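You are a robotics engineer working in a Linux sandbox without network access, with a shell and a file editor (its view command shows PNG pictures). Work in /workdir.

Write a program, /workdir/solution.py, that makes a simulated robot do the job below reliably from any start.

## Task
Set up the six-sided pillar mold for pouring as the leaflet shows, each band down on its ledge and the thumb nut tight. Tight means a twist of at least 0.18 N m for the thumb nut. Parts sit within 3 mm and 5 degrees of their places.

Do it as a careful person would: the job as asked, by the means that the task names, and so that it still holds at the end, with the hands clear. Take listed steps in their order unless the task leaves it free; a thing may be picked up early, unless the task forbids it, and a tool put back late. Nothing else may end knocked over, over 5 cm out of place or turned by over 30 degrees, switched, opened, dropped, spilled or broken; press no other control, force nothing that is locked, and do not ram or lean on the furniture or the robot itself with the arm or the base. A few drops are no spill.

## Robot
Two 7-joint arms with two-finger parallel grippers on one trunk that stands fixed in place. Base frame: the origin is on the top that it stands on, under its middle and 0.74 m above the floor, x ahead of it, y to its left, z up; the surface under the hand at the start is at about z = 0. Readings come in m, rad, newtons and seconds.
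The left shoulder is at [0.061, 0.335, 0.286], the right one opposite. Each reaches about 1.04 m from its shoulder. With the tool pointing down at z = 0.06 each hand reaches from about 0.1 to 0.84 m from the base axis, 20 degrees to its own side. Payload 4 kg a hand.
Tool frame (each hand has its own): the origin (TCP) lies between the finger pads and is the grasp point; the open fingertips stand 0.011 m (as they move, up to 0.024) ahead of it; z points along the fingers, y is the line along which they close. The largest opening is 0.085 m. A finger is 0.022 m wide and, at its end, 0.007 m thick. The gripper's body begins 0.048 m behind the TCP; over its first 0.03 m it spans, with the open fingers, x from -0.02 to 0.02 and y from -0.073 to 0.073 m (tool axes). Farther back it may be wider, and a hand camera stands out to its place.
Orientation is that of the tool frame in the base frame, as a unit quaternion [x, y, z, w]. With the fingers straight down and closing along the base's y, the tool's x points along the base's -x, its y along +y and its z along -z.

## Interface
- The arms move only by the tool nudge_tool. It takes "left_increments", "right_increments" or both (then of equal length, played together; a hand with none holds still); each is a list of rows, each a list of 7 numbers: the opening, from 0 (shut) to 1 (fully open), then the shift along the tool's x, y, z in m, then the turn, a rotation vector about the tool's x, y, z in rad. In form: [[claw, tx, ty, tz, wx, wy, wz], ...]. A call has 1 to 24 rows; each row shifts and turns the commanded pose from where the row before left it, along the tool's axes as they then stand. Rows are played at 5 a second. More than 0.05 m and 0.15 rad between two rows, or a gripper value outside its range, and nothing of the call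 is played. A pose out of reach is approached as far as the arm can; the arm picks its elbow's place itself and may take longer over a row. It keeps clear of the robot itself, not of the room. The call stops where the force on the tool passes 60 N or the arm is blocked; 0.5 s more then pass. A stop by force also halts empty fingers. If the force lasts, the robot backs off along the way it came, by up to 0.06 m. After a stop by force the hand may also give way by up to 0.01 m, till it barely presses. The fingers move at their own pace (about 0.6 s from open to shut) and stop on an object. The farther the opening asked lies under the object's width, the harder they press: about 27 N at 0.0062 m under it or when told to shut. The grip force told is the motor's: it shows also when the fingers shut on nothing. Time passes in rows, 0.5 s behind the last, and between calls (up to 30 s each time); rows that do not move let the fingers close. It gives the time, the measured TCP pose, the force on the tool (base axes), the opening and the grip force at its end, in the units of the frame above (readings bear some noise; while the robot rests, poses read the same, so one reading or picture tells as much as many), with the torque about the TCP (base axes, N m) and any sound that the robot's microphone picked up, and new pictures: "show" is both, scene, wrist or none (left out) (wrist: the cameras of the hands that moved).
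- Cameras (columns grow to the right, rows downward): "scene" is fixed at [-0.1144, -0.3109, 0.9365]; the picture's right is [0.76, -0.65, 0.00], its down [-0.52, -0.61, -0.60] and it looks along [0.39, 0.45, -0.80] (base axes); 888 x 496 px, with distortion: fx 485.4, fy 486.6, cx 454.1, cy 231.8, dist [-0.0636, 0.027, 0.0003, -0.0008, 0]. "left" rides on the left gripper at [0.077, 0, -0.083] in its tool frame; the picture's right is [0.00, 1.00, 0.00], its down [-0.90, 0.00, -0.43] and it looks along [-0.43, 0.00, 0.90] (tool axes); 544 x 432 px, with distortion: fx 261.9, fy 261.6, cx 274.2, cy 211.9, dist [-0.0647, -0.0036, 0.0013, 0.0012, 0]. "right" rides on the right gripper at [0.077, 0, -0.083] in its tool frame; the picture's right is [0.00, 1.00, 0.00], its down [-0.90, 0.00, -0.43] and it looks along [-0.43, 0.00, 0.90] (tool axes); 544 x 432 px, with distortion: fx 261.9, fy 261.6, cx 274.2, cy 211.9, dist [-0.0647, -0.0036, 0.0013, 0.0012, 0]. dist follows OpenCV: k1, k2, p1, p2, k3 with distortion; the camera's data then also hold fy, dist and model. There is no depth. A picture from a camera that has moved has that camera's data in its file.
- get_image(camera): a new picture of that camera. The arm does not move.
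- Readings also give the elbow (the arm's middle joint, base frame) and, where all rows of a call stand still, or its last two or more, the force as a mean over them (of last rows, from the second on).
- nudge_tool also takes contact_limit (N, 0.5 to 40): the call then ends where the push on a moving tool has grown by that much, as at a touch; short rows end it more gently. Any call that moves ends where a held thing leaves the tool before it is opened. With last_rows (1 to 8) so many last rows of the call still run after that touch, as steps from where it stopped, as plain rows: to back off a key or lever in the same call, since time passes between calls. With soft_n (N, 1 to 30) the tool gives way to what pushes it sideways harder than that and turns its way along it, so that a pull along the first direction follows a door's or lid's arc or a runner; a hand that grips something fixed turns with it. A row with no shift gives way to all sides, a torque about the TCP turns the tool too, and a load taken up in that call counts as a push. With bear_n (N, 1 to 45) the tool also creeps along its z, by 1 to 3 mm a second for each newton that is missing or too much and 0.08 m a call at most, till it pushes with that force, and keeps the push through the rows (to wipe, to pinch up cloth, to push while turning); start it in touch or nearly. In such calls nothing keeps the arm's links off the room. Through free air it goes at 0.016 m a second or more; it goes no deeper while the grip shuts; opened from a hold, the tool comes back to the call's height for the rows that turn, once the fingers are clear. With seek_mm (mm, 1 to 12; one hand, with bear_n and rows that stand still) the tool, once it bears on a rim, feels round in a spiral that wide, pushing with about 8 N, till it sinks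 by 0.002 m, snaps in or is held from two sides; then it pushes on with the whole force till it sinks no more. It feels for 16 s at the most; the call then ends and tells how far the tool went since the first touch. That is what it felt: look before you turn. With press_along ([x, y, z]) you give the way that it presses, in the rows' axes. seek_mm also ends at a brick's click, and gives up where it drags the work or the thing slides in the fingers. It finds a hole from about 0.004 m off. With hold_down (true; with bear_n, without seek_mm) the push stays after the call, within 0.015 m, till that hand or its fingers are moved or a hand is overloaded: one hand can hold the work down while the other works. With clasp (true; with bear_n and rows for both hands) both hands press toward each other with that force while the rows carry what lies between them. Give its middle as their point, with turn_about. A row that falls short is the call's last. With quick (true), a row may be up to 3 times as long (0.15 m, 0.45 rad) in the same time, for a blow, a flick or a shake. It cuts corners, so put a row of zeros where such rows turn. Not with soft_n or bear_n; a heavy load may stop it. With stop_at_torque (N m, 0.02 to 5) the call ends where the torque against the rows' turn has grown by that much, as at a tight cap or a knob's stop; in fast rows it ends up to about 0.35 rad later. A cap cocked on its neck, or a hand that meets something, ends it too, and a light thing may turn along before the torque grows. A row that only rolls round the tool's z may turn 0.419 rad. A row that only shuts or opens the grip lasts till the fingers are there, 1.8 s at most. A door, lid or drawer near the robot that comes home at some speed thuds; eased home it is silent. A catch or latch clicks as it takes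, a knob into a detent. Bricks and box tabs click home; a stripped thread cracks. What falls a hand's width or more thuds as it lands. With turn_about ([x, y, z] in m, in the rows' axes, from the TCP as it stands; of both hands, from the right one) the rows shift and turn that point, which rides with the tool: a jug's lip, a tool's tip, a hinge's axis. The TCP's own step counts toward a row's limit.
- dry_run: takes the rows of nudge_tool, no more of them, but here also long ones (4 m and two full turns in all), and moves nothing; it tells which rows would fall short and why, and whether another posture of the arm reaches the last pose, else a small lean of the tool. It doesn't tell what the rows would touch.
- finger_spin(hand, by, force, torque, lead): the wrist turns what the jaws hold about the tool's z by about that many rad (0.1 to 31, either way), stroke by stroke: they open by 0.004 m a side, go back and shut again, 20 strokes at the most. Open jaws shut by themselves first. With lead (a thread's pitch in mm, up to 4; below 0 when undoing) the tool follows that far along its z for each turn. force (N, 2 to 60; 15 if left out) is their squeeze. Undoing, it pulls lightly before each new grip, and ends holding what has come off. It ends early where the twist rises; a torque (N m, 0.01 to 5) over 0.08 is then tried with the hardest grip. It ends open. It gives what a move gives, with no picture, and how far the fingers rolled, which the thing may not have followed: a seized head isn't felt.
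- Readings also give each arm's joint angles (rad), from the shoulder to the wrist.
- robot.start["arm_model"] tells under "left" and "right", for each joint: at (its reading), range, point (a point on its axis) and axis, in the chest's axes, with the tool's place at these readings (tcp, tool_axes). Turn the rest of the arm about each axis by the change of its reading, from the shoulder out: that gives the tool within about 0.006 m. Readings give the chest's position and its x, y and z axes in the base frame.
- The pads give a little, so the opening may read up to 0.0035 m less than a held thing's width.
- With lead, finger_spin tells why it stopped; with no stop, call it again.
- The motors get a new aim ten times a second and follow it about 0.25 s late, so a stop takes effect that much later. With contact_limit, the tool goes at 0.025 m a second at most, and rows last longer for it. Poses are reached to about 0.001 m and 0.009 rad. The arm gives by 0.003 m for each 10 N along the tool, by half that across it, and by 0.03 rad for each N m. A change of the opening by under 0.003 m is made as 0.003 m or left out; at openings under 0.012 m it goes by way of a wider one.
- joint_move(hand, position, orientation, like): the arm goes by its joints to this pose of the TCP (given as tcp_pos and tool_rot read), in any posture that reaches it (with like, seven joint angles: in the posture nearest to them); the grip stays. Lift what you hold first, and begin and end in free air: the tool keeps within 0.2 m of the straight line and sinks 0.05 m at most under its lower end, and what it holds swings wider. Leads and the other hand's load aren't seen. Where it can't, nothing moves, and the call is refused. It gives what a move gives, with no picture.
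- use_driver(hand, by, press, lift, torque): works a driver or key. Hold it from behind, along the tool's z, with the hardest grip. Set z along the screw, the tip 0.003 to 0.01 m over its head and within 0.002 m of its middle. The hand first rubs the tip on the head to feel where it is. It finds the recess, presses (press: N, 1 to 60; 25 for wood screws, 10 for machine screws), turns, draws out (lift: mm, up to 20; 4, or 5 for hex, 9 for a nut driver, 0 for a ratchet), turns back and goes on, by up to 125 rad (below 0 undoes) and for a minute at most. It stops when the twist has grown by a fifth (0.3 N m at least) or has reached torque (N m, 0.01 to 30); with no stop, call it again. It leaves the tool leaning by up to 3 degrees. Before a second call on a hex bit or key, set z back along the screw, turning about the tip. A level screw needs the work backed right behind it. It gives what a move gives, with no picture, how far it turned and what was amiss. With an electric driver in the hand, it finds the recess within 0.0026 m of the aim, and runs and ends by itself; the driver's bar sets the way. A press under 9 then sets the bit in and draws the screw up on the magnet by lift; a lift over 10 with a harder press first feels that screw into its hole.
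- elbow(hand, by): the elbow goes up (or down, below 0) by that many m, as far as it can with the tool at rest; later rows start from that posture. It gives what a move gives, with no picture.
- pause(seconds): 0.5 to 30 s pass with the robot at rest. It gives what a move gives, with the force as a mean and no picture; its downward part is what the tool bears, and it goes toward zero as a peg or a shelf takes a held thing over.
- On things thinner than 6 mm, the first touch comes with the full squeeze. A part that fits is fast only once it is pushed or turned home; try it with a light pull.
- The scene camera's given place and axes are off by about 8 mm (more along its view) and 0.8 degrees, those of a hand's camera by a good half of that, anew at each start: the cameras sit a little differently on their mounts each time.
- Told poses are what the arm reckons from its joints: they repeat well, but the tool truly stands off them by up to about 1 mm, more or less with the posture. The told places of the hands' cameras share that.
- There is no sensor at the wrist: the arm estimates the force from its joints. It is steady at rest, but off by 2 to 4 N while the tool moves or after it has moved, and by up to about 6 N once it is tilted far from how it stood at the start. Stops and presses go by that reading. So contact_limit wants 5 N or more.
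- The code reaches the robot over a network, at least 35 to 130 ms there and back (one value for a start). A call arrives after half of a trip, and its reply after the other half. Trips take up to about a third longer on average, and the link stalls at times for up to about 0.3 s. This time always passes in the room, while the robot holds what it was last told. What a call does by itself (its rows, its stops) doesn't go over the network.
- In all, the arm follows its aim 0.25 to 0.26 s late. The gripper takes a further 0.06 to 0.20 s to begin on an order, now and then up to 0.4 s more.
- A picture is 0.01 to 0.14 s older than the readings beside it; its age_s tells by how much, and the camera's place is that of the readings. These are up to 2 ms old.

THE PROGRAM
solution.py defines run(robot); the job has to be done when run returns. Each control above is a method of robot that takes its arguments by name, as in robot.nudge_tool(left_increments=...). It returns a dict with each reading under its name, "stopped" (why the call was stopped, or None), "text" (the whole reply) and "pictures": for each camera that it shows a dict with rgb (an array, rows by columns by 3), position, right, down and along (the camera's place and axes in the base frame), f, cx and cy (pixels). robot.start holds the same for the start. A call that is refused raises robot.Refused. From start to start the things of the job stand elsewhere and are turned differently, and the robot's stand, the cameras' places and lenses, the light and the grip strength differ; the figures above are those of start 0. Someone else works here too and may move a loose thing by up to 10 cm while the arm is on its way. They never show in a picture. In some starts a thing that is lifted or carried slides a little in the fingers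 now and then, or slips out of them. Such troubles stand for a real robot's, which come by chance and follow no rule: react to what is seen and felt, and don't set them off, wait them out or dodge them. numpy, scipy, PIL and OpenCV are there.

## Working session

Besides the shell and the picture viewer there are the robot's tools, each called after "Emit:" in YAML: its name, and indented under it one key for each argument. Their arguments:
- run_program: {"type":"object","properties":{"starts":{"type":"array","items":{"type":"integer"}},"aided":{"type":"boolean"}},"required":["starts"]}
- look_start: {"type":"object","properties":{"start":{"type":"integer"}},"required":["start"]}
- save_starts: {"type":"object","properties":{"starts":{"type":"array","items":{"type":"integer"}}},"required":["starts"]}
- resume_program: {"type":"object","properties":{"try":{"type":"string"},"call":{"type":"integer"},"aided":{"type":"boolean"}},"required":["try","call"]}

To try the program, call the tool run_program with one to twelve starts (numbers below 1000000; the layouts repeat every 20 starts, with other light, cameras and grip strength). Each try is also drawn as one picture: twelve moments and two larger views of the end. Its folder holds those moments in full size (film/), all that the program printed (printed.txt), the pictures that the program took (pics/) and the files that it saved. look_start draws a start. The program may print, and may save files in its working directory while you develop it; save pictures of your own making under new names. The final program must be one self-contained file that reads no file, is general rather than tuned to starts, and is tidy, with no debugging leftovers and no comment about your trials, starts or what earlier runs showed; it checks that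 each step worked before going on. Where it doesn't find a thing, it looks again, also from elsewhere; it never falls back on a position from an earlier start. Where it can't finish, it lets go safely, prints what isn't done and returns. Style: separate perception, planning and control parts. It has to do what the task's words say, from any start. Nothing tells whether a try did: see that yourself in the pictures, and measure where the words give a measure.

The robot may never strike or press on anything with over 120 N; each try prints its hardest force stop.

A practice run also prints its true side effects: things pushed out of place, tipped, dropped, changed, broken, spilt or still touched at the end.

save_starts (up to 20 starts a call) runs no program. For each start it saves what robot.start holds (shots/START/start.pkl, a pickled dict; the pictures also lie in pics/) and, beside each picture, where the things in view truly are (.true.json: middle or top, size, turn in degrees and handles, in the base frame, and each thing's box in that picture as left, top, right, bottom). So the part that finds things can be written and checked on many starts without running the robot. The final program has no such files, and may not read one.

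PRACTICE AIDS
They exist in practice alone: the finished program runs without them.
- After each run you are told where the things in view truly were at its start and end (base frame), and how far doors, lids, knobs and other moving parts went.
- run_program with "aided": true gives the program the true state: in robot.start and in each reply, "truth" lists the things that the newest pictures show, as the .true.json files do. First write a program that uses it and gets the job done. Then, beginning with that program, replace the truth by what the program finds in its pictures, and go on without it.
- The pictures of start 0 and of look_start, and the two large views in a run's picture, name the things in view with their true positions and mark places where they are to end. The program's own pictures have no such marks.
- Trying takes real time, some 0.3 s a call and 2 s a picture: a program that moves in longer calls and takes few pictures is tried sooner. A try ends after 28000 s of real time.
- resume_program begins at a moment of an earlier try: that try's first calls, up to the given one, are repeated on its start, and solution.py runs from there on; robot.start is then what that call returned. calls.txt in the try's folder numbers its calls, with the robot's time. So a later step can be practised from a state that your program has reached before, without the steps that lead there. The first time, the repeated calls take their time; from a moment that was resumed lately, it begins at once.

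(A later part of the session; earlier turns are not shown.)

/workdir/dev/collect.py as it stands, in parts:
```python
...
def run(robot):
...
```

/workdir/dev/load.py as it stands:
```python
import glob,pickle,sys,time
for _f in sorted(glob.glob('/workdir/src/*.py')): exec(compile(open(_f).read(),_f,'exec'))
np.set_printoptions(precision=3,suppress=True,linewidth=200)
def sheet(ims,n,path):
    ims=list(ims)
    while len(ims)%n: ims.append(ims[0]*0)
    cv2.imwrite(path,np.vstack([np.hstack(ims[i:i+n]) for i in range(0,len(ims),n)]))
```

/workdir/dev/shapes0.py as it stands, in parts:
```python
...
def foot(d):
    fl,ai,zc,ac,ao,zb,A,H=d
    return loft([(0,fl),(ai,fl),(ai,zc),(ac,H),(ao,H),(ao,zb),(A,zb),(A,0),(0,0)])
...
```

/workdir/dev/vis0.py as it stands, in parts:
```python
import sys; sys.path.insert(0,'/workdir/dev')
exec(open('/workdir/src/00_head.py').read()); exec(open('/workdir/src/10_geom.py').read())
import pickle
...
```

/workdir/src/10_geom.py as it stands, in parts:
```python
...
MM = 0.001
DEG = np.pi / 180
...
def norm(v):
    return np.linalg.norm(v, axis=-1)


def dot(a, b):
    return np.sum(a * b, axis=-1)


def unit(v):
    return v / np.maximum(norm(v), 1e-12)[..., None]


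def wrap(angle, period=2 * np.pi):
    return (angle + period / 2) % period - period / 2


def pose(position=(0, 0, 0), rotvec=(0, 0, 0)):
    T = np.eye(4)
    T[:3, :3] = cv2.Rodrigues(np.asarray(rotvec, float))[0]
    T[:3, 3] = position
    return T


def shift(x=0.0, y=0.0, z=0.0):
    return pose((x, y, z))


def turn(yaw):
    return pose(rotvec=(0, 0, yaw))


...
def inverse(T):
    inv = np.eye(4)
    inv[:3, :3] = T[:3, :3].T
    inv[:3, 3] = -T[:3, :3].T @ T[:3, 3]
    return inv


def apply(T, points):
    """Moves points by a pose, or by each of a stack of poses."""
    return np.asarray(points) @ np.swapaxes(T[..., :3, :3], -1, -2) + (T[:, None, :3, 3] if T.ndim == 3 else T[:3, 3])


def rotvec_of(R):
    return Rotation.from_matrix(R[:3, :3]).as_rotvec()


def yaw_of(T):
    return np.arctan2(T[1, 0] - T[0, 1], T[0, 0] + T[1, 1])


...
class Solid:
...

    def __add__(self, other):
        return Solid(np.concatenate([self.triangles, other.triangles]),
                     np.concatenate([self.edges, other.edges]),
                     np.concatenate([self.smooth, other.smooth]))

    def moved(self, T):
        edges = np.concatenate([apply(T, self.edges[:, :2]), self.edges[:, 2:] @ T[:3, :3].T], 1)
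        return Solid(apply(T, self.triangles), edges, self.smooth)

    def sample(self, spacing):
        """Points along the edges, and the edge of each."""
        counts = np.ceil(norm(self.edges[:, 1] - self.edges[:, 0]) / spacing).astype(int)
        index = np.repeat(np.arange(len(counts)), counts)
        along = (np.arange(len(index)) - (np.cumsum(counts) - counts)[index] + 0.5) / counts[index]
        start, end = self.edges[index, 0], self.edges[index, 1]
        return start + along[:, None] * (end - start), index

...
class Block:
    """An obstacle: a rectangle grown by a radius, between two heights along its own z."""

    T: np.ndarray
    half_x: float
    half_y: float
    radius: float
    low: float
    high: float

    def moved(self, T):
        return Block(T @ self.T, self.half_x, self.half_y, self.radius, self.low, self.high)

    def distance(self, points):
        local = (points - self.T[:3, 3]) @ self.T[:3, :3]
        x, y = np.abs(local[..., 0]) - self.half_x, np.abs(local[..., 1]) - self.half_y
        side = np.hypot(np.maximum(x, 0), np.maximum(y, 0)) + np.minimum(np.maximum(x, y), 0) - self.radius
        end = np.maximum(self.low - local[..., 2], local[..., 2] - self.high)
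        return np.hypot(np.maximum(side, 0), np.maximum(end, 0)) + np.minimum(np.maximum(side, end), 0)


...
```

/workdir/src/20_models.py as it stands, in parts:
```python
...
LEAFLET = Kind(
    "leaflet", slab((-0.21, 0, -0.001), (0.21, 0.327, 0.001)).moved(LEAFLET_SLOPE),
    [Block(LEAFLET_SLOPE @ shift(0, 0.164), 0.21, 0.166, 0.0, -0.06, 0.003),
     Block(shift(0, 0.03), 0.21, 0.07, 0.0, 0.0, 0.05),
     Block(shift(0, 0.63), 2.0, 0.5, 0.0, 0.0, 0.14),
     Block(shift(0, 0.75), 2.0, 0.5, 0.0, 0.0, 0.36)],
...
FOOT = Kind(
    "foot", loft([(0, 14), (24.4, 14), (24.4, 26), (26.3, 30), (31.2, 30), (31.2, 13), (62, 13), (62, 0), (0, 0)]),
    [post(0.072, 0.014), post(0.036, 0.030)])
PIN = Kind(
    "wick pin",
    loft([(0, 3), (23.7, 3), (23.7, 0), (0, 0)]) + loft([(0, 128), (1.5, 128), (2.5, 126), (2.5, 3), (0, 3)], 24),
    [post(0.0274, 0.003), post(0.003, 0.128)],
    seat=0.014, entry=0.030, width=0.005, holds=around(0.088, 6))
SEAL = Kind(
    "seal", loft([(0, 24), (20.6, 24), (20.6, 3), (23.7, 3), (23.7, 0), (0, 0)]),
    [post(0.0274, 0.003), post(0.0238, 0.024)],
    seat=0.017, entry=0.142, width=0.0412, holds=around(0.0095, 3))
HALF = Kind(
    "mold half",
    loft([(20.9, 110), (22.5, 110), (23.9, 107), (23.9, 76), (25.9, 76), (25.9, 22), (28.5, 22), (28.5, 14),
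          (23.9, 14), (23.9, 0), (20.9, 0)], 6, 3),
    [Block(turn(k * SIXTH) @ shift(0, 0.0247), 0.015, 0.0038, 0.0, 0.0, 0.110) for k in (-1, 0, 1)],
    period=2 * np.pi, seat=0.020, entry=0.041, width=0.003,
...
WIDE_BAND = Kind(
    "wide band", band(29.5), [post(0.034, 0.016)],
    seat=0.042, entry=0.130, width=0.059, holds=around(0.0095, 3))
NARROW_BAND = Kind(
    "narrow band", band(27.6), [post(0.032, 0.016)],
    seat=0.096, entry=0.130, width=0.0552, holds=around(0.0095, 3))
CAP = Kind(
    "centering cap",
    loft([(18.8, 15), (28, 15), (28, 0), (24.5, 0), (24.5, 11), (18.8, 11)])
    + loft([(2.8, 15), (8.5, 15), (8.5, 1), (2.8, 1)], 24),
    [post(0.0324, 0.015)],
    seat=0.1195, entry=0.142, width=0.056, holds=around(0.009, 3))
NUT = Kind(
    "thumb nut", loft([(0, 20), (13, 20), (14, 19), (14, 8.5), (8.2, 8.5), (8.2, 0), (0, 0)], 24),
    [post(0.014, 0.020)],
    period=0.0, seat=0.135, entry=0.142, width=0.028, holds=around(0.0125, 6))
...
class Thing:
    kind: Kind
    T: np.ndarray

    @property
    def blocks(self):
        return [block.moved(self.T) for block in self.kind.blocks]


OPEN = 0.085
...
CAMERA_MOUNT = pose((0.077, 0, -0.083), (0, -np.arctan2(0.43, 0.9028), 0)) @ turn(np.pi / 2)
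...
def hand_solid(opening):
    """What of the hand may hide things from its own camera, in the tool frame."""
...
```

View /workdir/view/a.png

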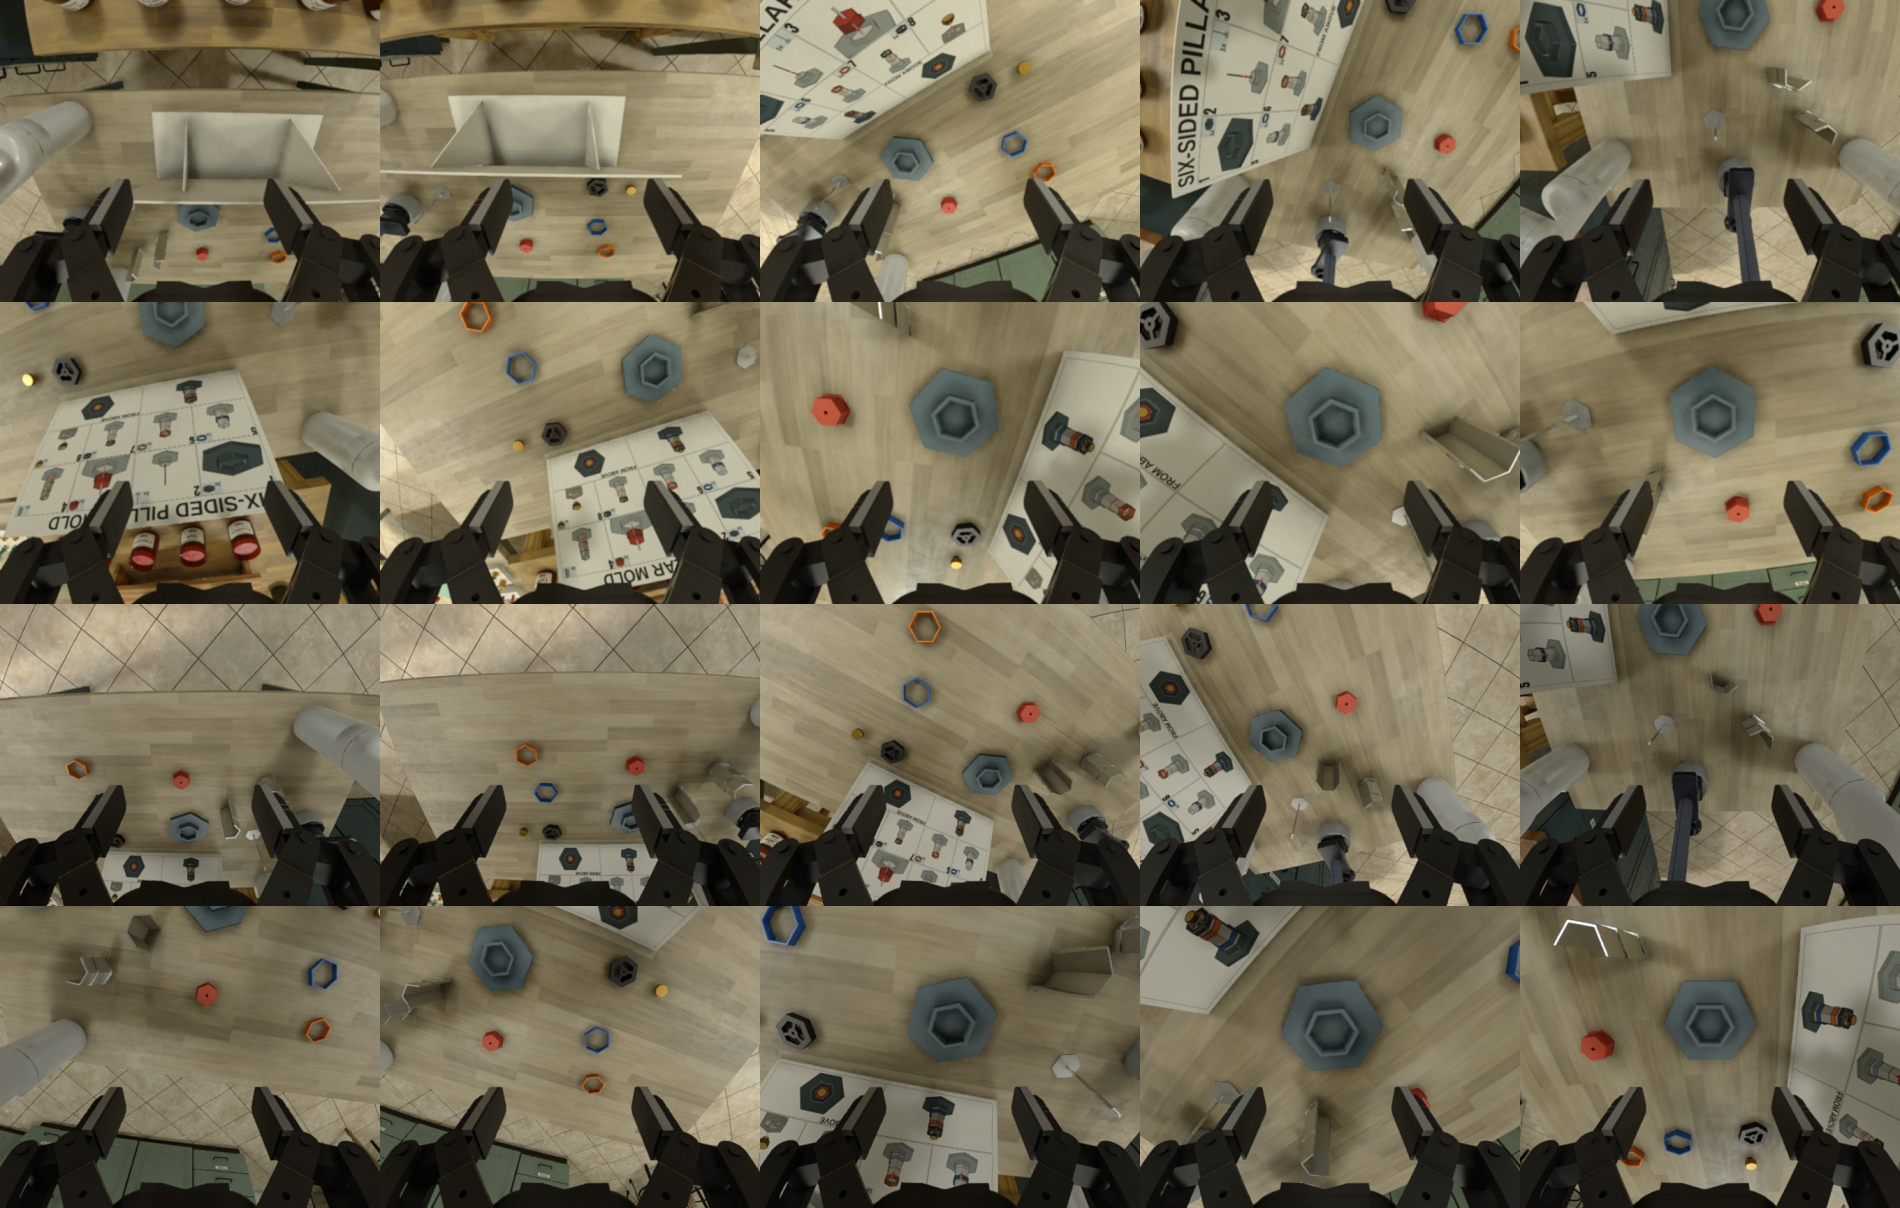

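```bash
cd /workdir && cat > src/30_perception.py <<'E'


# ======================================================================================
# Perception
# ======================================================================================

OPPONENT = np.array([[1, 1, 1], [1, -1, 0], [1, 1, -2]], np.float32).T
SAMPLE_PX = 3.0


def gradients(channels):
    soft = cv2.GaussianBlur(channels, (0, 0), 0.7)
    return cv2.Sobel(soft, -1, 1, 0) / 8, cv2.Sobel(soft, -1, 0, 1) / 8


def edge_field(channels):
    """For each pixel, the doubled angle of its edge as a vector that saturates at length 1."""
    gx, gy = gradients(channels)
    total = np.ones((1, 3), np.float32)
    xx, xy, yy = (cv2.transform(product, total) for product in (gx * gx, gx * gy, gy * gy))
    return cv2.merge([xx - yy, 2 * xy]) / (xx + yy + 30)[..., None]


def doubled(tangent):
    """The vector that edge_field holds on a clear edge along this direction."""
    x, y = np.moveaxis(unit(tangent), -1, 0)
    return np.stack([y * y - x * x, -2 * x * y], -1)


def read(image, pixels, interpolation=cv2.INTER_LINEAR):
    return cv2.remap(image, pixels.astype(np.float32), None, interpolation)


def hidden(points, triangles):
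    """Which points lie behind a triangle, seen from the origin."""
    a, b, c = np.moveaxis(triangles, 1, 0)
    normal = np.cross(b - a, c - a)
    facing = dot(normal, a) < 0
    a, b, c, normal = a[facing], b[facing], c[facing], normal[facing]
    within = np.all([points @ np.cross(p, q).T <= 0 for p, q in ((a, b), (b, c), (c, a))], axis=0)
    depth = dot(normal, a) / np.minimum(points @ normal.T, -1e-18)
    return np.any(within & (depth < 1 - 0.4 * MM / norm(points)[:, None]), axis=1)


def showing(solid, points, index, hiders=()):
    """Which edge points of a solid show from the origin."""
    facing = dot(solid.edges[index, 2:], points[:, None]) < 0
    shows = np.where(solid.smooth[index], facing[:, 0] != facing[:, 1], facing.any(axis=1))
    shows[shows] = ~hidden(points[shows], np.concatenate([solid.triangles, *hiders]))
    return shows


@dataclass(eq=False)
class Mount:
    """Where a camera truly sits on its hand."""

    T: np.ndarray = field(default_factory=CAMERA_MOUNT.copy)


class Picture:
    """A picture of a hand's camera. T is the tool's pose when it was taken."""

    def __init__(self, data, mount, opening):
        camera = pose(data["position"])
        camera[:3, :3] = Rotation.from_matrix(np.array([data["right"], data["down"], data["along"]]).T).as_matrix()
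        self.T = self.told = camera @ inverse(CAMERA_MOUNT)
        self.mount, self.hand = mount, hand_solid(opening)
        self.focal = np.array([data["f"], data.get("fy", data["f"])])
        self.centre = np.array([data["cx"], data["cy"]])
        self.distortion = data.get("dist", np.zeros(5))
        self.rgb = data["rgb"].astype(np.float32)
        self.size = np.array(self.rgb.shape[1::-1])
        channels = self.rgb @ OPPONENT
        grain = np.median(np.hypot(*gradients(channels))[:self.size[1] // 2], axis=(0, 1))
        self.channels = channels / np.maximum(grain, 0.2)
        self.edges = edge_field(self.channels)

    def to_camera(self, held=False):
        """From the base frame, or for a held thing from the tool frame, to the camera's."""
        return inverse(self.mount.T if held else self.T @ self.mount.T)

    def project(self, points):
        k1, k2, p1, p2 = self.distortion[:4]
        depth = np.maximum(points[..., 2], 1e-4)
        x, y = np.clip(points[..., 0] / depth, -4, 4), np.clip(points[..., 1] / depth, -4, 4)
        r2 = np.minimum(x * x + y * y, 3.0)
        radial = 1 + k1 * r2 + k2 * r2 * r2
        return np.stack([x * radial + 2 * p1 * x * y + p2 * (r2 + 2 * x * x),
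                         y * radial + p1 * (r2 + 2 * y * y) + 2 * p2 * x * y], -1) * self.focal + self.centre

    def frames(self, pixels):
        return np.all((pixels > 4) & (pixels < self.size - 5), axis=-1)

    def triangles(self, things, with_hand=True):
        """The triangles of things, in the camera's frame."""
        shapes = [apply(self.to_camera(thing.held) @ thing.T, thing.kind.solid.triangles) for thing in things]
        return shapes + [apply(self.to_camera(True), self.hand.triangles)] * with_hand

    def mask(self, shapes):
        mask = np.zeros(self.rgb.shape[:2], np.uint8)
        triangles = np.concatenate(shapes)
        for corners in self.project(triangles[triangles[..., 2].max(axis=1) > 0.02]):
            cv2.fillConvexPoly(mask, np.round(corners * 16).astype(np.int32), 1, shift=4)
        return mask

    def tint(self, thing):
        """A thing's colour beside that of what lies round it, or None if it hardly shows."""
        clear, inside = self.mask(self.triangles([])) == 0, self.mask(self.triangles([thing], False))
        beside = cv2.dilate(inside, np.ones((31, 31), np.uint8)) > cv2.dilate(inside, np.ones((7, 7), np.uint8))
        pixels = [self.rgb[(region > 0) & clear] for region in (inside, beside)]
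        if min(map(len, pixels)) < 60:
            return None
        red, green, blue = np.subtract(*[np.log(np.median(p, axis=0) + 4) for p in pixels])
        return np.array([red - green, blue - green, green])


class Sighting:
    """The edges of one thing that one picture should show."""

    def __init__(self, picture, thing, others=()):
        self.picture, self.thing = picture, thing
        solid, C = thing.kind.solid, self.frame()
        spacing = SAMPLE_PX * max(norm(apply(C, solid.middle)), 0.08) / picture.focal[0]
        points, index = solid.sample(spacing)
        framed = picture.frames(picture.project(apply(C, points)))
        points, index = points[framed], index[framed]
        hiders = picture.triangles([other for other in others if other is not thing])
        shows = showing(solid.moved(C), apply(C, points), index, hiders)
        lines = solid.edges[index[shows], 1] - solid.edges[index[shows], 0]
        self.points, self.steps = points[shows], lines / np.ceil(norm(lines) / spacing)[:, None]
        self.weights = np.minimum(norm(self.pixels(C)[1]) / SAMPLE_PX, 1)

    def frame(self):
        return self.picture.to_camera(self.thing.held) @ self.thing.T

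    def pixels(self, frames):
        """Where the points fall in the picture, and which way their edges run."""
        at = self.picture.project(apply(frames, self.points))
        return at, self.picture.project(apply(frames, self.points + self.steps)) - at

    def support(self, poses):
        """For each pose of the thing, how much of its outline falls on edges of the picture."""
        at, tangent = self.pixels(self.picture.to_camera(self.thing.held) @ poses)
        return dot(read(self.picture.edges, at), doubled(tangent)) @ self.weights

    def match(self, radius):
        """Normals, distances along them to the nearest clear edges, and the trust in each."""
        at, tangent = self.pixels(self.frame())
        along = unit(tangent)
        normal = along[:, ::-1] * (-1, 1)
        reach = np.arange(-radius - 1, radius + 1.01, 0.5)
        rays = at[:, None] + reach[:, None] * normal[:, None]
        profile = np.mean([read(self.picture.channels, rays + aside * along[:, None], cv2.INTER_CUBIC)
                           for aside in (-1.5, -0.5, 0.5, 1.5)], axis=0)
        slope = norm(profile[:, 2:] - profile[:, :-2])
        before, here, after = slope[:, :-2], slope[:, 1:-1], slope[:, 2:]
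        merit = (here > before) * (here >= after) * np.sqrt(here) * np.exp(-1.4 * (reach[2:-2] / radius) ** 2)
        best = np.arange(len(at)), merit.argmax(axis=1)
        before, here, after = before[best], here[best], after[best]
        miss = reach[2:-2][best[1]] + 0.25 * (before - after) / np.minimum(before - 2 * here + after, -1e-6)
        trust = (merit[best] > 0) * here ** 2 / (here ** 2 + 100) * self.weights
        return normal, np.where(trust > 0, miss, 0), trust


def sight(pictures, thing, others=()):
    return [s for s in (Sighting(picture, thing, others) for picture in pictures) if s.weights.sum() > 8]


def agreement(sightings, poses=None):
    """How well the pictures bear a thing out at its pose, or at each of these, from 0 to 1."""
    if poses is None:
        return agreement(sightings, sightings[0].thing.T[None])[0] if sightings else 0.0
    return sum(s.support(poses) for s in sightings) / (20 + sum(s.weights.sum() for s in sightings))


class Freedom:
    """Lets a fit shift and turn its owner's pose about a pivot, by about the spread (mm, degrees)."""

    def __init__(self, owner, spread, pivot=None, prior=None):
        self.owner = owner
        self.spread = np.maximum(spread, 1e-3) * np.repeat([MM, DEG], 3)
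        self.prior = owner.T if prior is None else prior
        self.pivot = shift(*self.prior[:3, 3]) if pivot is None else pivot

    def offset(self):
        D = inverse(self.pivot) @ self.owner.T @ inverse(self.prior) @ self.pivot
        return np.concatenate([D[:3, 3], rotvec_of(D)])

    def posed(self, offsets):
        D = np.tile(np.eye(4), (len(offsets), 1, 1))
        D[:, :3, :3], D[:, :3, 3] = Rotation.from_rotvec(offsets[:, 3:]).as_matrix(), offsets[:, :3]
        return self.pivot @ D @ (inverse(self.pivot) @ self.prior)

    def sweep(self, sightings, steps, counts):
        """Moves the owner to the best pose on a grid of offsets."""
        if sightings:
            axes = [step * np.arange(-count, count + 1) for step, count in zip(steps, counts)]
            grid = np.array(list(itertools.product(*axes))) * np.repeat([MM, DEG], 3)
            poses = self.posed(self.offset() + grid)
            scores = np.concatenate([agreement(sightings, poses[i:i + 1000]) for i in range(0, len(poses), 1000)])
            self.owner.T = poses[np.argmax(scores)]


def wobble(picture):
    """The freedom of a picture's pose, which the arm knows only so well."""
    return Freedom(picture, (0.4, 0.4, 0.4, 0.08, 0.08, 0.08), picture.told, picture.told)


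def refine(sightings, freedoms, radii=(2.5, 2, 1.5, 1.5)):
    """Moves the free poses until the outlines lie on the pictures' edges (Gauss-Newton)."""
    slots = {id(freedom.owner): i for i, freedom in enumerate(freedoms)}
    stiffness = 1 / np.concatenate([freedom.spread for freedom in freedoms]) ** 2
    for radius in radii:
        offsets = np.concatenate([freedom.offset() for freedom in freedoms])
        H, pull = np.diag(stiffness), -stiffness * offsets
        for s in sightings:
            picture, held = s.picture, s.thing.held
            normal, miss, trust = s.match(radius)
            trust = trust / (1 + (miss / (0.35 * radius)) ** 2) ** 2 / 0.6 ** 2
            X = apply(s.frame(), s.points)
            slope = np.stack([dot(picture.project(X + 1e-5 * axis) - picture.project(X), normal) / 1e-5
                              for axis in np.eye(3)], 1)
            links = [(s.thing, held, 1), (picture.mount, True, -1)] + [(picture, False, -1)] * (not held)
            J, columns = [], []
            for owner, on_tool, sign in links:
                if id(owner) in slots:
                    i = slots[id(owner)]
                    F = picture.to_camera(on_tool) @ freedoms[i].pivot @ shift(*offsets[6 * i:6 * i + 3])
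                    local = sign * slope @ F[:3, :3]
                    J += [local, np.cross(apply(inverse(F), X), local)]
                    columns += range(6 * i, 6 * i + 6)
            J = np.concatenate(J, 1)
            H[np.ix_(columns, columns)] += J.T @ (J * trust[:, None])
            pull[columns] += J.T @ (trust * miss)
        offsets += np.linalg.solve(H, pull)
        for freedom, offset in zip(freedoms, offsets.reshape(-1, 1, 6)):
            freedom.owner.T = freedom.posed(offset)[0]


class TopView:
    """The edges of several pictures laid over each other on level planes, seen from above.

    A level edge of a thing falls on one line in all pictures only on the plane of its height.
    """

    def __init__(self, pictures, low, high, cell, hiders=()):
        self.pictures, self.low, self.cell = pictures, np.array(low), cell
        self.grid = np.stack(np.meshgrid(*[np.arange(a, b, cell) for a, b in zip(low, high)]), -1)
        self.layers, self.images = {}, []
        for picture in pictures:
            clear = cv2.erode(1 - picture.mask(picture.triangles(hiders)), np.ones((7, 7), np.uint8), borderValue=0)
            pixel = (picture.T @ picture.mount.T)[2, 3] / picture.focal[0]
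            soft = cv2.GaussianBlur(picture.channels, (0, 0), 0.3 * cell / pixel)
            self.images.append(cv2.merge([soft, clear.astype(np.float32)]))

    def layer(self, level):
        if level not in self.layers:
            points = np.pad(self.grid, ((0, 0), (0, 0), (0, 1)), constant_values=2 * self.cell * level)
            total, count = 0.0, 0.5
            for picture, image in zip(self.pictures, self.images):
                flat = read(image, picture.project(apply(picture.to_camera(), points).astype(np.float32)))
                seen = flat[..., 3:] > 0.99
                total, count = total + seen * edge_field(flat[..., :3]), count + seen
            self.layers[level] = (total / count).astype(np.float32)
        return self.layers[level]

    def candidates(self, kind, rest, count):
        """The likeliest poses of a kind that stands or lies on the table as rest says."""
        solid = kind.solid.moved(rest)
        points, index = solid.sample(self.cell)
        lines = unit(solid.edges[index, 1] - solid.edges[index, 0])
        eyes = [turn(a) @ shift(0.18, 0, -0.42) for a in np.arange(8) * np.pi / 4]
        weights = np.mean([showing(solid.moved(E), apply(E, points), index) for E in eyes], axis=0)
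        weights *= np.abs(lines[:, 2]) < 0.3
        points, lines, weights = points[weights > 0], lines[weights > 0], weights[weights > 0]
        levels = np.round(points[:, 2] / (2 * self.cell)).astype(int)
        radius = int(norm(points[:, :2]).max() / self.cell) + 2
        period = kind.period if abs(rest[2, 2]) > 0.99 else 2 * np.pi
        yaws = np.linspace(0, period, int(period * radius / 2) + 1, endpoint=False)
        best, best_yaw = np.full(self.grid.shape[:2], -1.0), np.zeros(self.grid.shape[:2])
        for yaw in yaws:
            cells = np.round(apply(turn(yaw), points)[:, :2] / self.cell).astype(int) + radius
            wanted = doubled(apply(turn(yaw), lines)[:, :2]) * weights[:, None] / weights.sum()
            score = 0.0
            for level, channel in itertools.product(set(levels), (0, 1)):
                kernel = np.zeros((2 * radius + 1,) * 2, np.float32)
                np.add.at(kernel, tuple(cells[levels == level].T[::-1]), wanted[levels == level, channel])
                score += cv2.filter2D(self.layer(level)[..., channel], -1, kernel, borderType=cv2.BORDER_CONSTANT)
            best_yaw[score > best] = yaw
            best = np.maximum(best, score)
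        peaks = np.argwhere(best == ndimage.maximum_filter(best, 9))
        peaks = peaks[np.argsort(-best[tuple(peaks.T)])[:count]]
        return [shift(*self.grid[row, column]) @ turn(best_yaw[row, column]) @ rest for row, column in peaks]
E
python - <<'E'
s=open('/workdir/src/10_geom.py').read()
s=s.replace('''    def __add__(self, other):''','''    @property
    def middle(self):
        return (self.triangles.min(axis=(0, 1)) + self.triangles.max(axis=(0, 1))) / 2

    def __add__(self, other):''')
open('/workdir/src/10_geom.py','w').write(s)
s=open('/workdir/src/20_models.py').read()
s=s.replace('''    T: np.ndarray

    @property''','''    T: np.ndarray
    held: bool = False      # if so, T is in the frame of the tool that holds it

    @property''')
open('/workdir/src/20_models.py','w').write(s)
E
cat >> dev/load.py <<'E'
NAMES={'mold foot':FOOT,'wick pin':PIN,'mold seal':SEAL,'mold half':HALF,'wide band':WIDE_BAND,'narrow band':NARROW_BAND,'centering cap':CAP,'thumb nut':NUT,'leaflet':LEAFLET}
def true_things(truths):
    out={}
    for t in truths:
        if t['name'] in NAMES:
            k=NAMES[t['name']]; T=shift(*t['centre'][:2])@turn(t['yaw']*DEG)
            if k is HALF: T=T@shift(0,-0.0142)
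            out[(t['name'],round(t['centre'][0],2),round(t['centre'][1],2))]=Thing(k,T)
    return list(out.values())
def survey(n):
    S=pickle.load(open(glob.glob(f'/workdir/runs/01[67]_start{n}/shots.pkl')[0],'rb')); M={'left':Mount(),'right':Mount()}
    P=[Picture(s,M[s['hand']],s['opening']) for s in S]
    for p,s in zip(P,S): p.tag=s['tag']; p.side=s['hand']
    return P,M,true_things([t for s in S for t in s['truth']])
def draw(p,things,scale=2,gam=0.7,others=()):
    im=cv2.resize((255*(p.rgb[:,:,::-1]/255.)**gam).astype(np.uint8),None,fx=scale,fy=scale,interpolation=cv2.INTER_CUBIC); U=[]
    for t in things:
        s=Sighting(p,t,list(things)+list(others))
        if len(s.points)==0: continue
        u=s.pixels(s.frame())[0]; U.append(u)
        for q in u: cv2.circle(im,tuple(int(v) for v in ((q+0.5)*scale-0.5)*16),10,(0,255,0) if not t.held else (255,0,255),-1,cv2.LINE_AA,4)
    return im,(np.concatenate(U)*scale if U else None)
def crop(im,u,size=400):
    c=(u.min(0)+u.max(0))/2; h=max(int((u.max(0)-u.min(0)).max()/2+20),60)
    o=cv2.getRectSubPix(im,(2*h,2*h),(float(c[0]),float(c[1]))); return cv2.resize(o,(size,size),interpolation=cv2.INTER_AREA if 2*h>size else cv2.INTER_CUBIC)
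def err(a,b):
    return (a.T[:2,3]-b.T[:2,3])/MM, wrap(yaw_of(a.T)-yaw_of(b.T),a.kind.period or 1e-9)/DEG
E
cat > dev/t1.py <<'E'
exec(open('/workdir/dev/load.py').read())
# calibrate with the true foot as a first guess; then tints and scores at the true places
tints={}; scores={}
for n in range(100,120):
    t0=time.time(); P,M,TT=survey(n); F=[t for t in TT if t.kind is FOOT][0]; foot=Thing(FOOT,F.T); L=[t for t in TT if t.kind is LEAFLET]
    use=[]
    for p in P:
        f=Thing(FOOT,foot.T); S=sight([p],f,L)
        if not S: continue
        Freedom(f,[10]*6).sweep(S,(1.5,1.5,0,0,0,2),(9,9,0,0,0,1))
        if agreement(S)>0.3: p.T=shift(*(foot.T[:3,3]-f.T[:3,3]))@p.T; use.append(p)
    fr=[Freedom(foot,(20,20,0,0,0,10))]+[Freedom(m,(4,4,4,.5,.5,.5),CAMERA_MOUNT,CAMERA_MOUNT) for m in M.values()]+[wobble(p) for p in use]
    refine(sight(use,foot,L),fr,(3,3,2.5,2)); refine(sight(use,foot,L),fr)
    o=f'{n} {len(use)} foot {err(foot,F)[0].round(1)} L{(fr[1].offset()/np.repeat([MM,DEG],3)).round(1)} R{(fr[2].offset()/np.repeat([MM,DEG],3)).round(1)} wob {np.std([f.offset()/np.repeat([MM,DEG],3) for f in fr[3:]],0).round(2)}'
    E=[]
    for T in TT:
        t=Thing(T.kind,T.T); S=sight(P,t,L if t.kind is not LEAFLET else ()); f=Freedom(t,(5,5,0,0,0,5)); refine(S,[f]); scores.setdefault(t.kind.name,[]).append(agreement(S))
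        if t.kind is not LEAFLET: E.append([*err(t,T)[0],err(t,T)[1]])
        ti=[x for x in (s.picture.tint(t) for s in S) if x is not None]; tints.setdefault(t.kind.name,[]).append(np.median(ti,0))
    print(o,'maxerr',np.abs(E).max(0).round(1),'%.1fs'%(time.time()-t0))
    pickle.dump(({k:m.T for k,m in M.items()},foot.T),open(f'/workdir/dev/cal_{n}.pkl','wb'))
for k in tints: print(k,np.min(tints[k],0),np.median(tints[k],0),np.max(tints[k],0),np.percentile(scores[k],[0,50,100]))
E
python dev/t1.py
```

```text
100 19 foot [-1.3 -0.2] L[ 1.9 -2.7  0.4  0.3 -0.1 -0.2] R[ 1.3  2.2  1.2 -0.2 -0.2  0.4] wob [0.25 0.19 0.12 0.03 0.05 0.02] maxerr [1.7 1.2 0.6] 2.8s
101 18 foot [-1.4  0.2] L[ 3.8 -0.3 -3.   0.1 -0.1  0.3] R[-2.6  0.1 -6.9  0.2  0.   0.2] wob [0.26 0.27 0.09 0.04 0.04 0.02] maxerr [1.6 0.8 0.7] 2.6s
102 20 foot [-0.9  0.8] L[-1.7 -0.6  6.   0.1  0.2 -0.5] R[ 2.3  3.1 -1.7 -0.2  0.2 -0.5] wob [0.34 0.31 0.12 0.05 0.07 0.02] maxerr [1.5 1.1 0.5] 2.7s
103 19 foot [-0.1 -0.9] L[ 4.  -0.9  1.7 -0.1 -0.2 -0.5] R[-2.2  4.  -0.5 -0.2 -0.3  0.4] wob [0.13 0.15 0.22 0.03 0.03 0.02] maxerr [0.5 1.5 0.4] 3.0s
104 20 foot [-0.5  0.1] L[-4.   2.1  2.3 -0.3 -0.1 -0. ] R[ 3.3  1.  -3.8 -0.  -0.3  0. ] wob [0.3  0.24 0.13 0.05 0.06 0.02] maxerr [1.8 0.8 0.6] 2.7s
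105 17 foot [0.2 0.5] L[-1.6 -1.9  1.1 -0.   0.2 -0.2] R[ 1.6  1.1 -5.   0.2 -0.1 -0.3] wob [0.24 0.26 0.13 0.03 0.03 0.03] maxerr [0.9 1.  0.3] 2.3s
106 17 foot [-0.4  0.7] L[ 1.  -3.6  2.5  0.4  0.1 -0.5] R[ 1.4 -2.3 -8.6 -0.5 -0.1 -0.4] wob [0.23 0.28 0.12 0.04 0.03 0.01] maxerr [0.8 1.1 0.5] 2.4s
107 16 foot [-0.   0.4] L[ 4.1  2.5 -4.2  0.1  0.3 -0.4] R[ -6.   -2.9 -13.    0.1   0.1  -0.1] wob [0.31 0.33 0.19 0.05 0.05 0.02] maxerr [0.8 0.8 0.4] 2.4s
108 18 foot [ 1.8 -0.7] L[ 3.5  4.3 -5.9  0.  -0.2  0.4] R[ 0.5 -3.9  2.8  0.1  0.3  0.1] wob [0.21 0.2  0.26 0.05 0.05 0.02] maxerr [1.7 2.3 0.4] 2.4s
109 20 foot [-0.2 -0.3] L[ 1.   1.  -4.1 -0.2 -0.1 -0.3] R[-1.3  2.2 -0.6 -0.2  0.2  0.3] wob [0.27 0.26 0.11 0.04 0.04 0.02] maxerr [1.3 0.8 0.3] 2.9s
110 18 foot [-1.3  0.4] L[ 4.7  1.5  1.8 -0.  -0.1  0.4] R[ 2.4  2.1 -4.8  0.   0.4 -0. ] wob [0.25 0.22 0.15 0.06 0.06 0.03] maxerr [1.3 0.9 0.5] 2.8s
111 17 foot [-0.2  0.5] L[ 0.1 -4.9  1.5 -0.1  0.6 -0.2] R[-0.3  1.7 -9.6  0.1 -0.6  0.2] wob [0.46 0.49 0.09 0.07 0.07 0.02] maxerr [0.7 1.7 0.7] 2.6s
112 19 foot [-0.4 -0.4] L[ 3.9  1.7 -8.1  0.3  0.3 -0.2] R[ 2.   2.1 -6.1  0.1 -0.3  0.5] wob [0.23 0.25 0.15 0.04 0.04 0.01] maxerr [0.7 1.3 0.5] 2.7s
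113 20 foot [ 0.3 -0.7] L[-0.2  1.4 -6.7  0.2 -0.2 -0.1] R[ 0.8 -3.  -2.8 -0.3 -0.7  0.3] wob [0.35 0.25 0.16 0.03 0.06 0.01] maxerr [0.6 1.4 0.3] 3.0s
114 17 foot [ 0.  -0.3] L[-0.2 -0.3 -4.6 -0.7 -0.4 -0.1] R[-1.7  1.8 -2.5 -0.3 -0.1  0.1] wob [0.26 0.32 0.14 0.05 0.04 0.02] maxerr [1.3 0.8 0.5] 2.6s
115 20 foot [-1.6 -0.2] L[ 1.3 -3.6 -2.5 -0.3  0.  -0.4] R[ 4.6  2.2 -1.7  0.2  0.3 -0.1] wob [0.34 0.3  0.11 0.05 0.06 0.02] maxerr [1.5 0.8 0.6] 2.6s
116 20 foot [ 0.6 -0.1] L[-1.7  4.4  0.1 -0.1  0.  -0.3] R[ 2.   0.2 -2.7 -0.  -0.  -0.2] wob [0.35 0.37 0.12 0.06 0.05 0.02] maxerr [1.3 1.5 0.4] 2.6s
117 20 foot [ 0.3 -0.9] L[ 3.6  4.  -5.3  0.2  0.2  0.1] R[ 4.5 -1.  -3.1 -0.3 -0.4  0.2] wob [0.25 0.31 0.16 0.04 0.05 0.02] maxerr [0.7 1.  0.5] 2.6s
118 19 foot [ 1.  -0.7] L[-0.7  0.8 -5.7 -0.1  0.4 -0.5] R[6.1 5.9 1.8 0.1 0.2 0.1] wob [0.2  0.23 0.17 0.03 0.04 0.02] maxerr [1.  1.6 0.5] 2.5s
119 18 foot [ 0.9 -0. ] L[ -3.7  -1.8 -11.4  -0.9   0.3  -0. ] R[ 1.3  4.7  6.4 -0.2  0.2 -0.3] wob [0.32 0.28 0.13 0.04 0.06 0.01] maxerr [1.8 0.9 0.8] 2.5s
foot [-0.234  0.2   -0.484] [-0.2    0.231 -0.294] [-0.17   0.258 -0.232] [0.543 0.67  0.697]
wick pin [-0.086  0.109  0.011] [-0.074  0.157  0.147] [-0.056  0.184  0.352] [0.596 0.679 0.74 ]
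seal [ 0.531 -0.099 -0.767] [ 0.607 -0.059 -0.523] [ 0.794 -0.027 -0.374] [0.622 0.769 0.831]
mold half [-0.024 -0.113 -0.746] [ 0.005 -0.027 -0.322] [ 0.042  0.058 -0.096] [0.27  0.432 0.561]
wide band [-0.495  0.431 -0.824] [-0.342  0.547 -0.625] [-0.286  0.697 -0.443] [0.768 0.807 0.843]
narrow band [ 0.368 -0.807 -0.653] [ 0.46  -0.62  -0.509] [ 0.536 -0.447 -0.402] [0.729 0.8   0.832]
centering cap [-0.078  0.106 -0.88 ] [-0.052  0.136 -0.741] [-0.033  0.18  -0.571] [0.471 0.572 0.607]
thumb nut [ 0.095 -0.681 -0.311] [ 0.122 -0.525 -0.045] [ 0.151 -0.349  0.164] [0.731 0.853 0.898]
leaflet [-0.093  0.111  0.168] [-0.058  0.145  0.282] [-0.044  0.18   0.385] [0.286 0.36  0.43 ]
```

```bash
cd /workdir && cat > dev/t2.py <<'E'
exec(open('/workdir/dev/load.py').read())
R=[]
for n in range(100,120,2):
    P,M,TT=survey(n); S0=pickle.load(open(glob.glob(f'/workdir/runs/01[67]_start{n}/shots.pkl')[0],'rb')); F=[t for t in TT if t.kind is FOOT][0]; L=[t for t in TT if t.kind is LEAFLET]
    cal,FT=pickle.load(open(f'/workdir/dev/cal_{n}.pkl','rb'))
    for side in M:
        o=f'{n} {side[0]} '
        d=np.array([p.told[:3,3]-s['tcp'][:3,3] for p,s in zip(P,S0) if p.side==side])/MM; a=np.array([rotvec_of(p.told@inverse(s['tcp'])) for p,s in zip(P,S0) if p.side==side])/DEG
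        o+=f'cam-tcp {d.mean(0).round(1)} sd {d.std(0).round(1)} rot {a.mean(0).round(2)} sd {a.std(0).max():.2f}'
        for mode in (0,1):
            m=M[side]; m.T=cal[side]; use=[]
            for p,s in zip(P,S0):
                if p.side==side:
                    p.T=p.told
                    if mode: p.told=s['tcp']
                    use.append(p)
            th=[Thing(t.kind,t.T) for t in TT if t.kind not in (LEAFLET,HALF)]
            fr=[Freedom(m,(5,5,7,.6,.6,.6),CAMERA_MOUNT,CAMERA_MOUNT)]+[Freedom(t,(20,20,0,0,0,10)) for t in th]+[wobble(p) for p in use]
            for k in range(2): refine([s for t in th for s in sight(use,t,L)],fr)
            E=np.array([err(a,b)[0] for a,b in zip(th,[t for t in TT if t.kind not in (LEAFLET,HALF)])])
            w=np.std([f.offset()/np.repeat([MM,DEG],3) for f in fr[1+len(th):]],0)
            o+=f' | err {E.mean(0).round(1)} sd {E.std(0).mean():.1f} wob {w[:3].mean():.2f} {w[3:].mean():.3f}'; R.append([mode,norm(E.mean(0)),E.std(0).mean(),w[:3].mean(),w[3:].mean()])
        print(o)
R=np.array(R); print(R[0::2].mean(0),R[1::2].mean(0))
E
python dev/t2.py
```

```text
100 l cam-tcp [-0.9 -0.3  1.2] sd [0.3 0.2 0.2] rot [0.02 0.07 0.04] sd 0.07 | err [-1.3 -0.4] sd 0.6 wob 0.24 0.041 | err [-0.  -0.4] sd 0.6 wob 0.21 0.035
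100 r cam-tcp [-1.   1.3 -0.8] sd [0.2 0.1 0.2] rot [ 0.05  0.12 -0.01] sd 0.05 | err [-2.1  0.9] sd 0.7 wob 0.17 0.040 | err [-0.5 -0.7] sd 0.6 wob 0.17 0.046
102 l cam-tcp [-0.7 -0.1  1. ] sd [0.3 0.2 0.1] rot [-0.01  0.03  0.01] sd 0.06 | err [-1.6 -0.2] sd 0.6 wob 0.17 0.032 | err [-0.7 -0.2] sd 0.5 wob 0.18 0.038
102 r cam-tcp [-0.4  1.2 -0.4] sd [0.2 0.2 0.2] rot [-0.01  0.05 -0.  ] sd 0.06 | err [-1.1  1.9] sd 0.6 wob 0.18 0.029 | err [-0.5  0.8] sd 0.6 wob 0.20 0.036
104 l cam-tcp [-0.5 -0.1  0.9] sd [0.2 0.3 0.1] rot [-0.07 -0.02 -0.06] sd 0.05 | err [-1.   0.3] sd 0.6 wob 0.20 0.052 | err [-0.7  0.7] sd 0.6 wob 0.23 0.063
104 r cam-tcp [-0.2  1.  -0.4] sd [0.2 0.3 0.2] rot [-0.09  0.   -0.11] sd 0.05 | err [0.3 0.3] sd 0.4 wob 0.21 0.028 | err [ 0.4 -0.4] sd 0.4 wob 0.25 0.047
106 l cam-tcp [-0.6 -0.   0.9] sd [0.2 0.2 0.3] rot [-0.03 -0.07 -0.04] sd 0.06 | err [-0.7  0.3] sd 0.5 wob 0.19 0.041 | err [-0.3  0.3] sd 0.5 wob 0.21 0.053
106 r cam-tcp [-0.1  1.1 -0.5] sd [0.2 0.2 0.2] rot [-0.02 -0.05 -0.09] sd 0.05 | err [0.2 1.5] sd 0.5 wob 0.19 0.033 | err [0.2 0.6] sd 0.5 wob 0.19 0.045
108 l cam-tcp [ 0.8 -0.   1.1] sd [0.2 0.3 0.2] rot [-0.17 -0.09 -0.01] sd 0.06 | err [ 0.6 -0.8] sd 0.8 wob 0.19 0.051 | err [-0.3 -0.4] sd 0.6 wob 0.16 0.035
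108 r cam-tcp [ 0.5 -1.5 -0.5] sd [0.2 0.2 0.3] rot [-0.14 -0.09 -0.01] sd 0.07 | err [ 0.9 -1.2] sd 0.6 wob 0.23 0.057 | err [-0.   0.7] sd 0.7 wob 0.19 0.048
110 l cam-tcp [-0.4 -0.3  0.9] sd [0.2 0.3 0.1] rot [-0.02  0.   -0.02] sd 0.05 | err [-0.9 -0. ] sd 0.4 wob 0.17 0.048 | err [-0.4  0.4] sd 0.4 wob 0.17 0.049
110 r cam-tcp [-1.1  0.7 -0.5] sd [0.2 0.3 0.2] rot [ 0.05  0.01 -0.08] sd 0.06 | err [-1.1  1.2] sd 0.6 wob 0.27 0.066 | err [-0.1  0.3] sd 0.6 wob 0.27 0.060
112 l cam-tcp [ 0.5 -0.5  1. ] sd [0.1 0.1 0.2] rot [-0.   -0.07  0.01] sd 0.06 | err [ 0.3 -0.8] sd 0.7 wob 0.23 0.029 | err [-0.5 -0.3] sd 0.8 wob 0.23 0.039
112 r cam-tcp [-0.8 -1.1 -0.7] sd [0.2 0.2 0.2] rot [ 0.   -0.07 -0.05] sd 0.07 | err [-0.9 -0.3] sd 0.7 wob 0.16 0.028 | err [-0.4  0.9] sd 0.7 wob 0.20 0.040
114 l cam-tcp [0.6 0.2 1.1] sd [0.2 0.3 0.2] rot [ 0.04 -0.03  0.01] sd 0.08 | err [0.8 0.1] sd 0.6 wob 0.25 0.032 | err [-0.  -0.4] sd 0.6 wob 0.27 0.046
114 r cam-tcp [ 0.5 -1.1 -0.4] sd [0.1 0.2 0.2] rot [ 0.07 -0.05  0.02] sd 0.08 | err [ 0.5 -0.8] sd 0.5 wob 0.21 0.033 | err [-0.2  0. ] sd 0.5 wob 0.21 0.038
116 l cam-tcp [0.7 0.3 1.2] sd [0.2 0.2 0.2] rot [-0.05 -0.    0.01] sd 0.04 | err [0.4 0. ] sd 0.6 wob 0.19 0.040 | err [-0.2 -0.1] sd 0.6 wob 0.19 0.037
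116 r cam-tcp [ 1.1 -1.1 -0.5] sd [0.2 0.2 0.3] rot [-0.04 -0.01  0.01] sd 0.06 | err [ 0.7 -1.3] sd 0.5 wob 0.17 0.029 | err [-0.4 -0.1] sd 0.5 wob 0.18 0.034
118 l cam-tcp [0.6 0.  0.8] sd [0.2 0.2 0.4] rot [-0.05  0.01 -0.13] sd 0.07 | err [ 0.8 -0.2] sd 0.5 wob 0.19 0.034 | err [ 0.2 -0. ] sd 0.4 wob 0.17 0.034
118 r cam-tcp [ 0.6 -1.1 -0.5] sd [0.2 0.3 0.2] rot [-0.04  0.04 -0.08] sd 0.07 | err [ 0.5 -1.1] sd 0.5 wob 0.24 0.050 | err [0.1 0.5] sd 0.5 wob 0.24 0.064
[0.    1.195 0.58  0.203 0.04 ] [1.    0.57  0.56  0.205 0.044]
```

```bash
cd /workdir && python - <<'E'
s=open('src/30_perception.py').read()
s=s.replace('''    def __init__(self, data, mount, opening):
        camera = pose(data["position"])
        camera[:3, :3] = Rotation.from_matrix(np.array([data["right"], data["down"], data["along"]]).T).as_matrix()
        self.T = self.told = camera @ inverse(CAMERA_MOUNT)
''','''    def __init__(self, data, tool, mount, opening):
        self.T = self.told = tool
''')
s=s.replace("(0.4, 0.4, 0.4, 0.08, 0.08, 0.08)","(0.5, 0.5, 0.4, 0.08, 0.08, 0.08)")
open('src/30_perception.py','w').write(s)
s=open('dev/load.py').read()
s=s.replace("Picture(s,M[","Picture(s,s['tcp'],M[")
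open('dev/load.py','w').write(s)
E
cat > dev/t3.py <<'E'
exec(open('/workdir/dev/load.py').read())
for n in map(int,sys.argv[1:]):
    t0=time.time(); P,M,TT=survey(n); P=[p for p in P if p.tag=='survey']
    top=TopView(P,(-0.1,-0.65),(1.0,0.65),0.005); o=f'{n}'
    for kind,cnt in ((FOOT,8),(LEAFLET,30)):
        T=[t for t in TT if t.kind is kind][0]; C=top.candidates(kind,np.eye(4),cnt)
        d=[(norm(c[:2,3]-T.T[:2,3]),abs(wrap(yaw_of(c)-yaw_of(T.T),kind.period))) for c in C]
        i=int(np.argmin([a+b*0.2 for a,b in d])); o+=f' | {kind.name} rank {i} {d[i][0]*1e3:.0f}mm {d[i][1]/DEG:.0f}deg {time.time()-t0:.1f}s'
    print(o)
E
python dev/t3.py $(seq 100 119)
```

```text
100 | foot rank 0 3mm 4deg 0.7s | leaflet rank 6 1mm 1deg 2.3s
101 | foot rank 0 4mm 2deg 0.6s | leaflet rank 3 47mm 1deg 2.1s
102 | foot rank 0 4mm 2deg 0.6s | leaflet rank 14 33mm 1deg 2.1s
103 | foot rank 0 4mm 3deg 0.6s | leaflet rank 4 24mm 0deg 2.1s
104 | foot rank 0 2mm 4deg 0.6s | leaflet rank 17 9mm 1deg 2.1s
105 | foot rank 0 2mm 3deg 0.6s | leaflet rank 0 46mm 2deg 2.1s
106 | foot rank 0 4mm 1deg 0.6s | leaflet rank 2 41mm 1deg 2.1s
107 | foot rank 0 3mm 1deg 0.6s | leaflet rank 10 19mm 0deg 2.2s
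108 | foot rank 0 5mm 1deg 0.7s | leaflet rank 0 6mm 1deg 2.2s
109 | foot rank 0 2mm 2deg 0.7s | leaflet rank 6 43mm 1deg 2.2s
110 | foot rank 0 2mm 2deg 0.6s | leaflet rank 3 8mm 4deg 2.2s
111 | foot rank 0 3mm 3deg 0.7s | leaflet rank 27 26mm 1deg 2.2s
112 | foot rank 0 0mm 1deg 0.7s | leaflet rank 14 40mm 1deg 2.2s
113 | foot rank 0 0mm 0deg 0.7s | leaflet rank 6 4mm 0deg 2.2s
114 | foot rank 0 2mm 1deg 0.7s | leaflet rank 18 6mm 1deg 2.3s
115 | foot rank 0 3mm 2deg 0.7s | leaflet rank 1 30mm 4deg 2.2s
116 | foot rank 0 2mm 2deg 0.6s | leaflet rank 10 42mm 0deg 2.2s
117 | foot rank 0 3mm 2deg 0.7s | leaflet rank 2 39mm 0deg 2.2s
118 | foot rank 0 7mm 3deg 0.7s | leaflet rank 3 1mm 6deg 2.3s
119 | foot rank 0 4mm 4deg 0.7s | leaflet rank 9 8mm 0deg 2.2s
```

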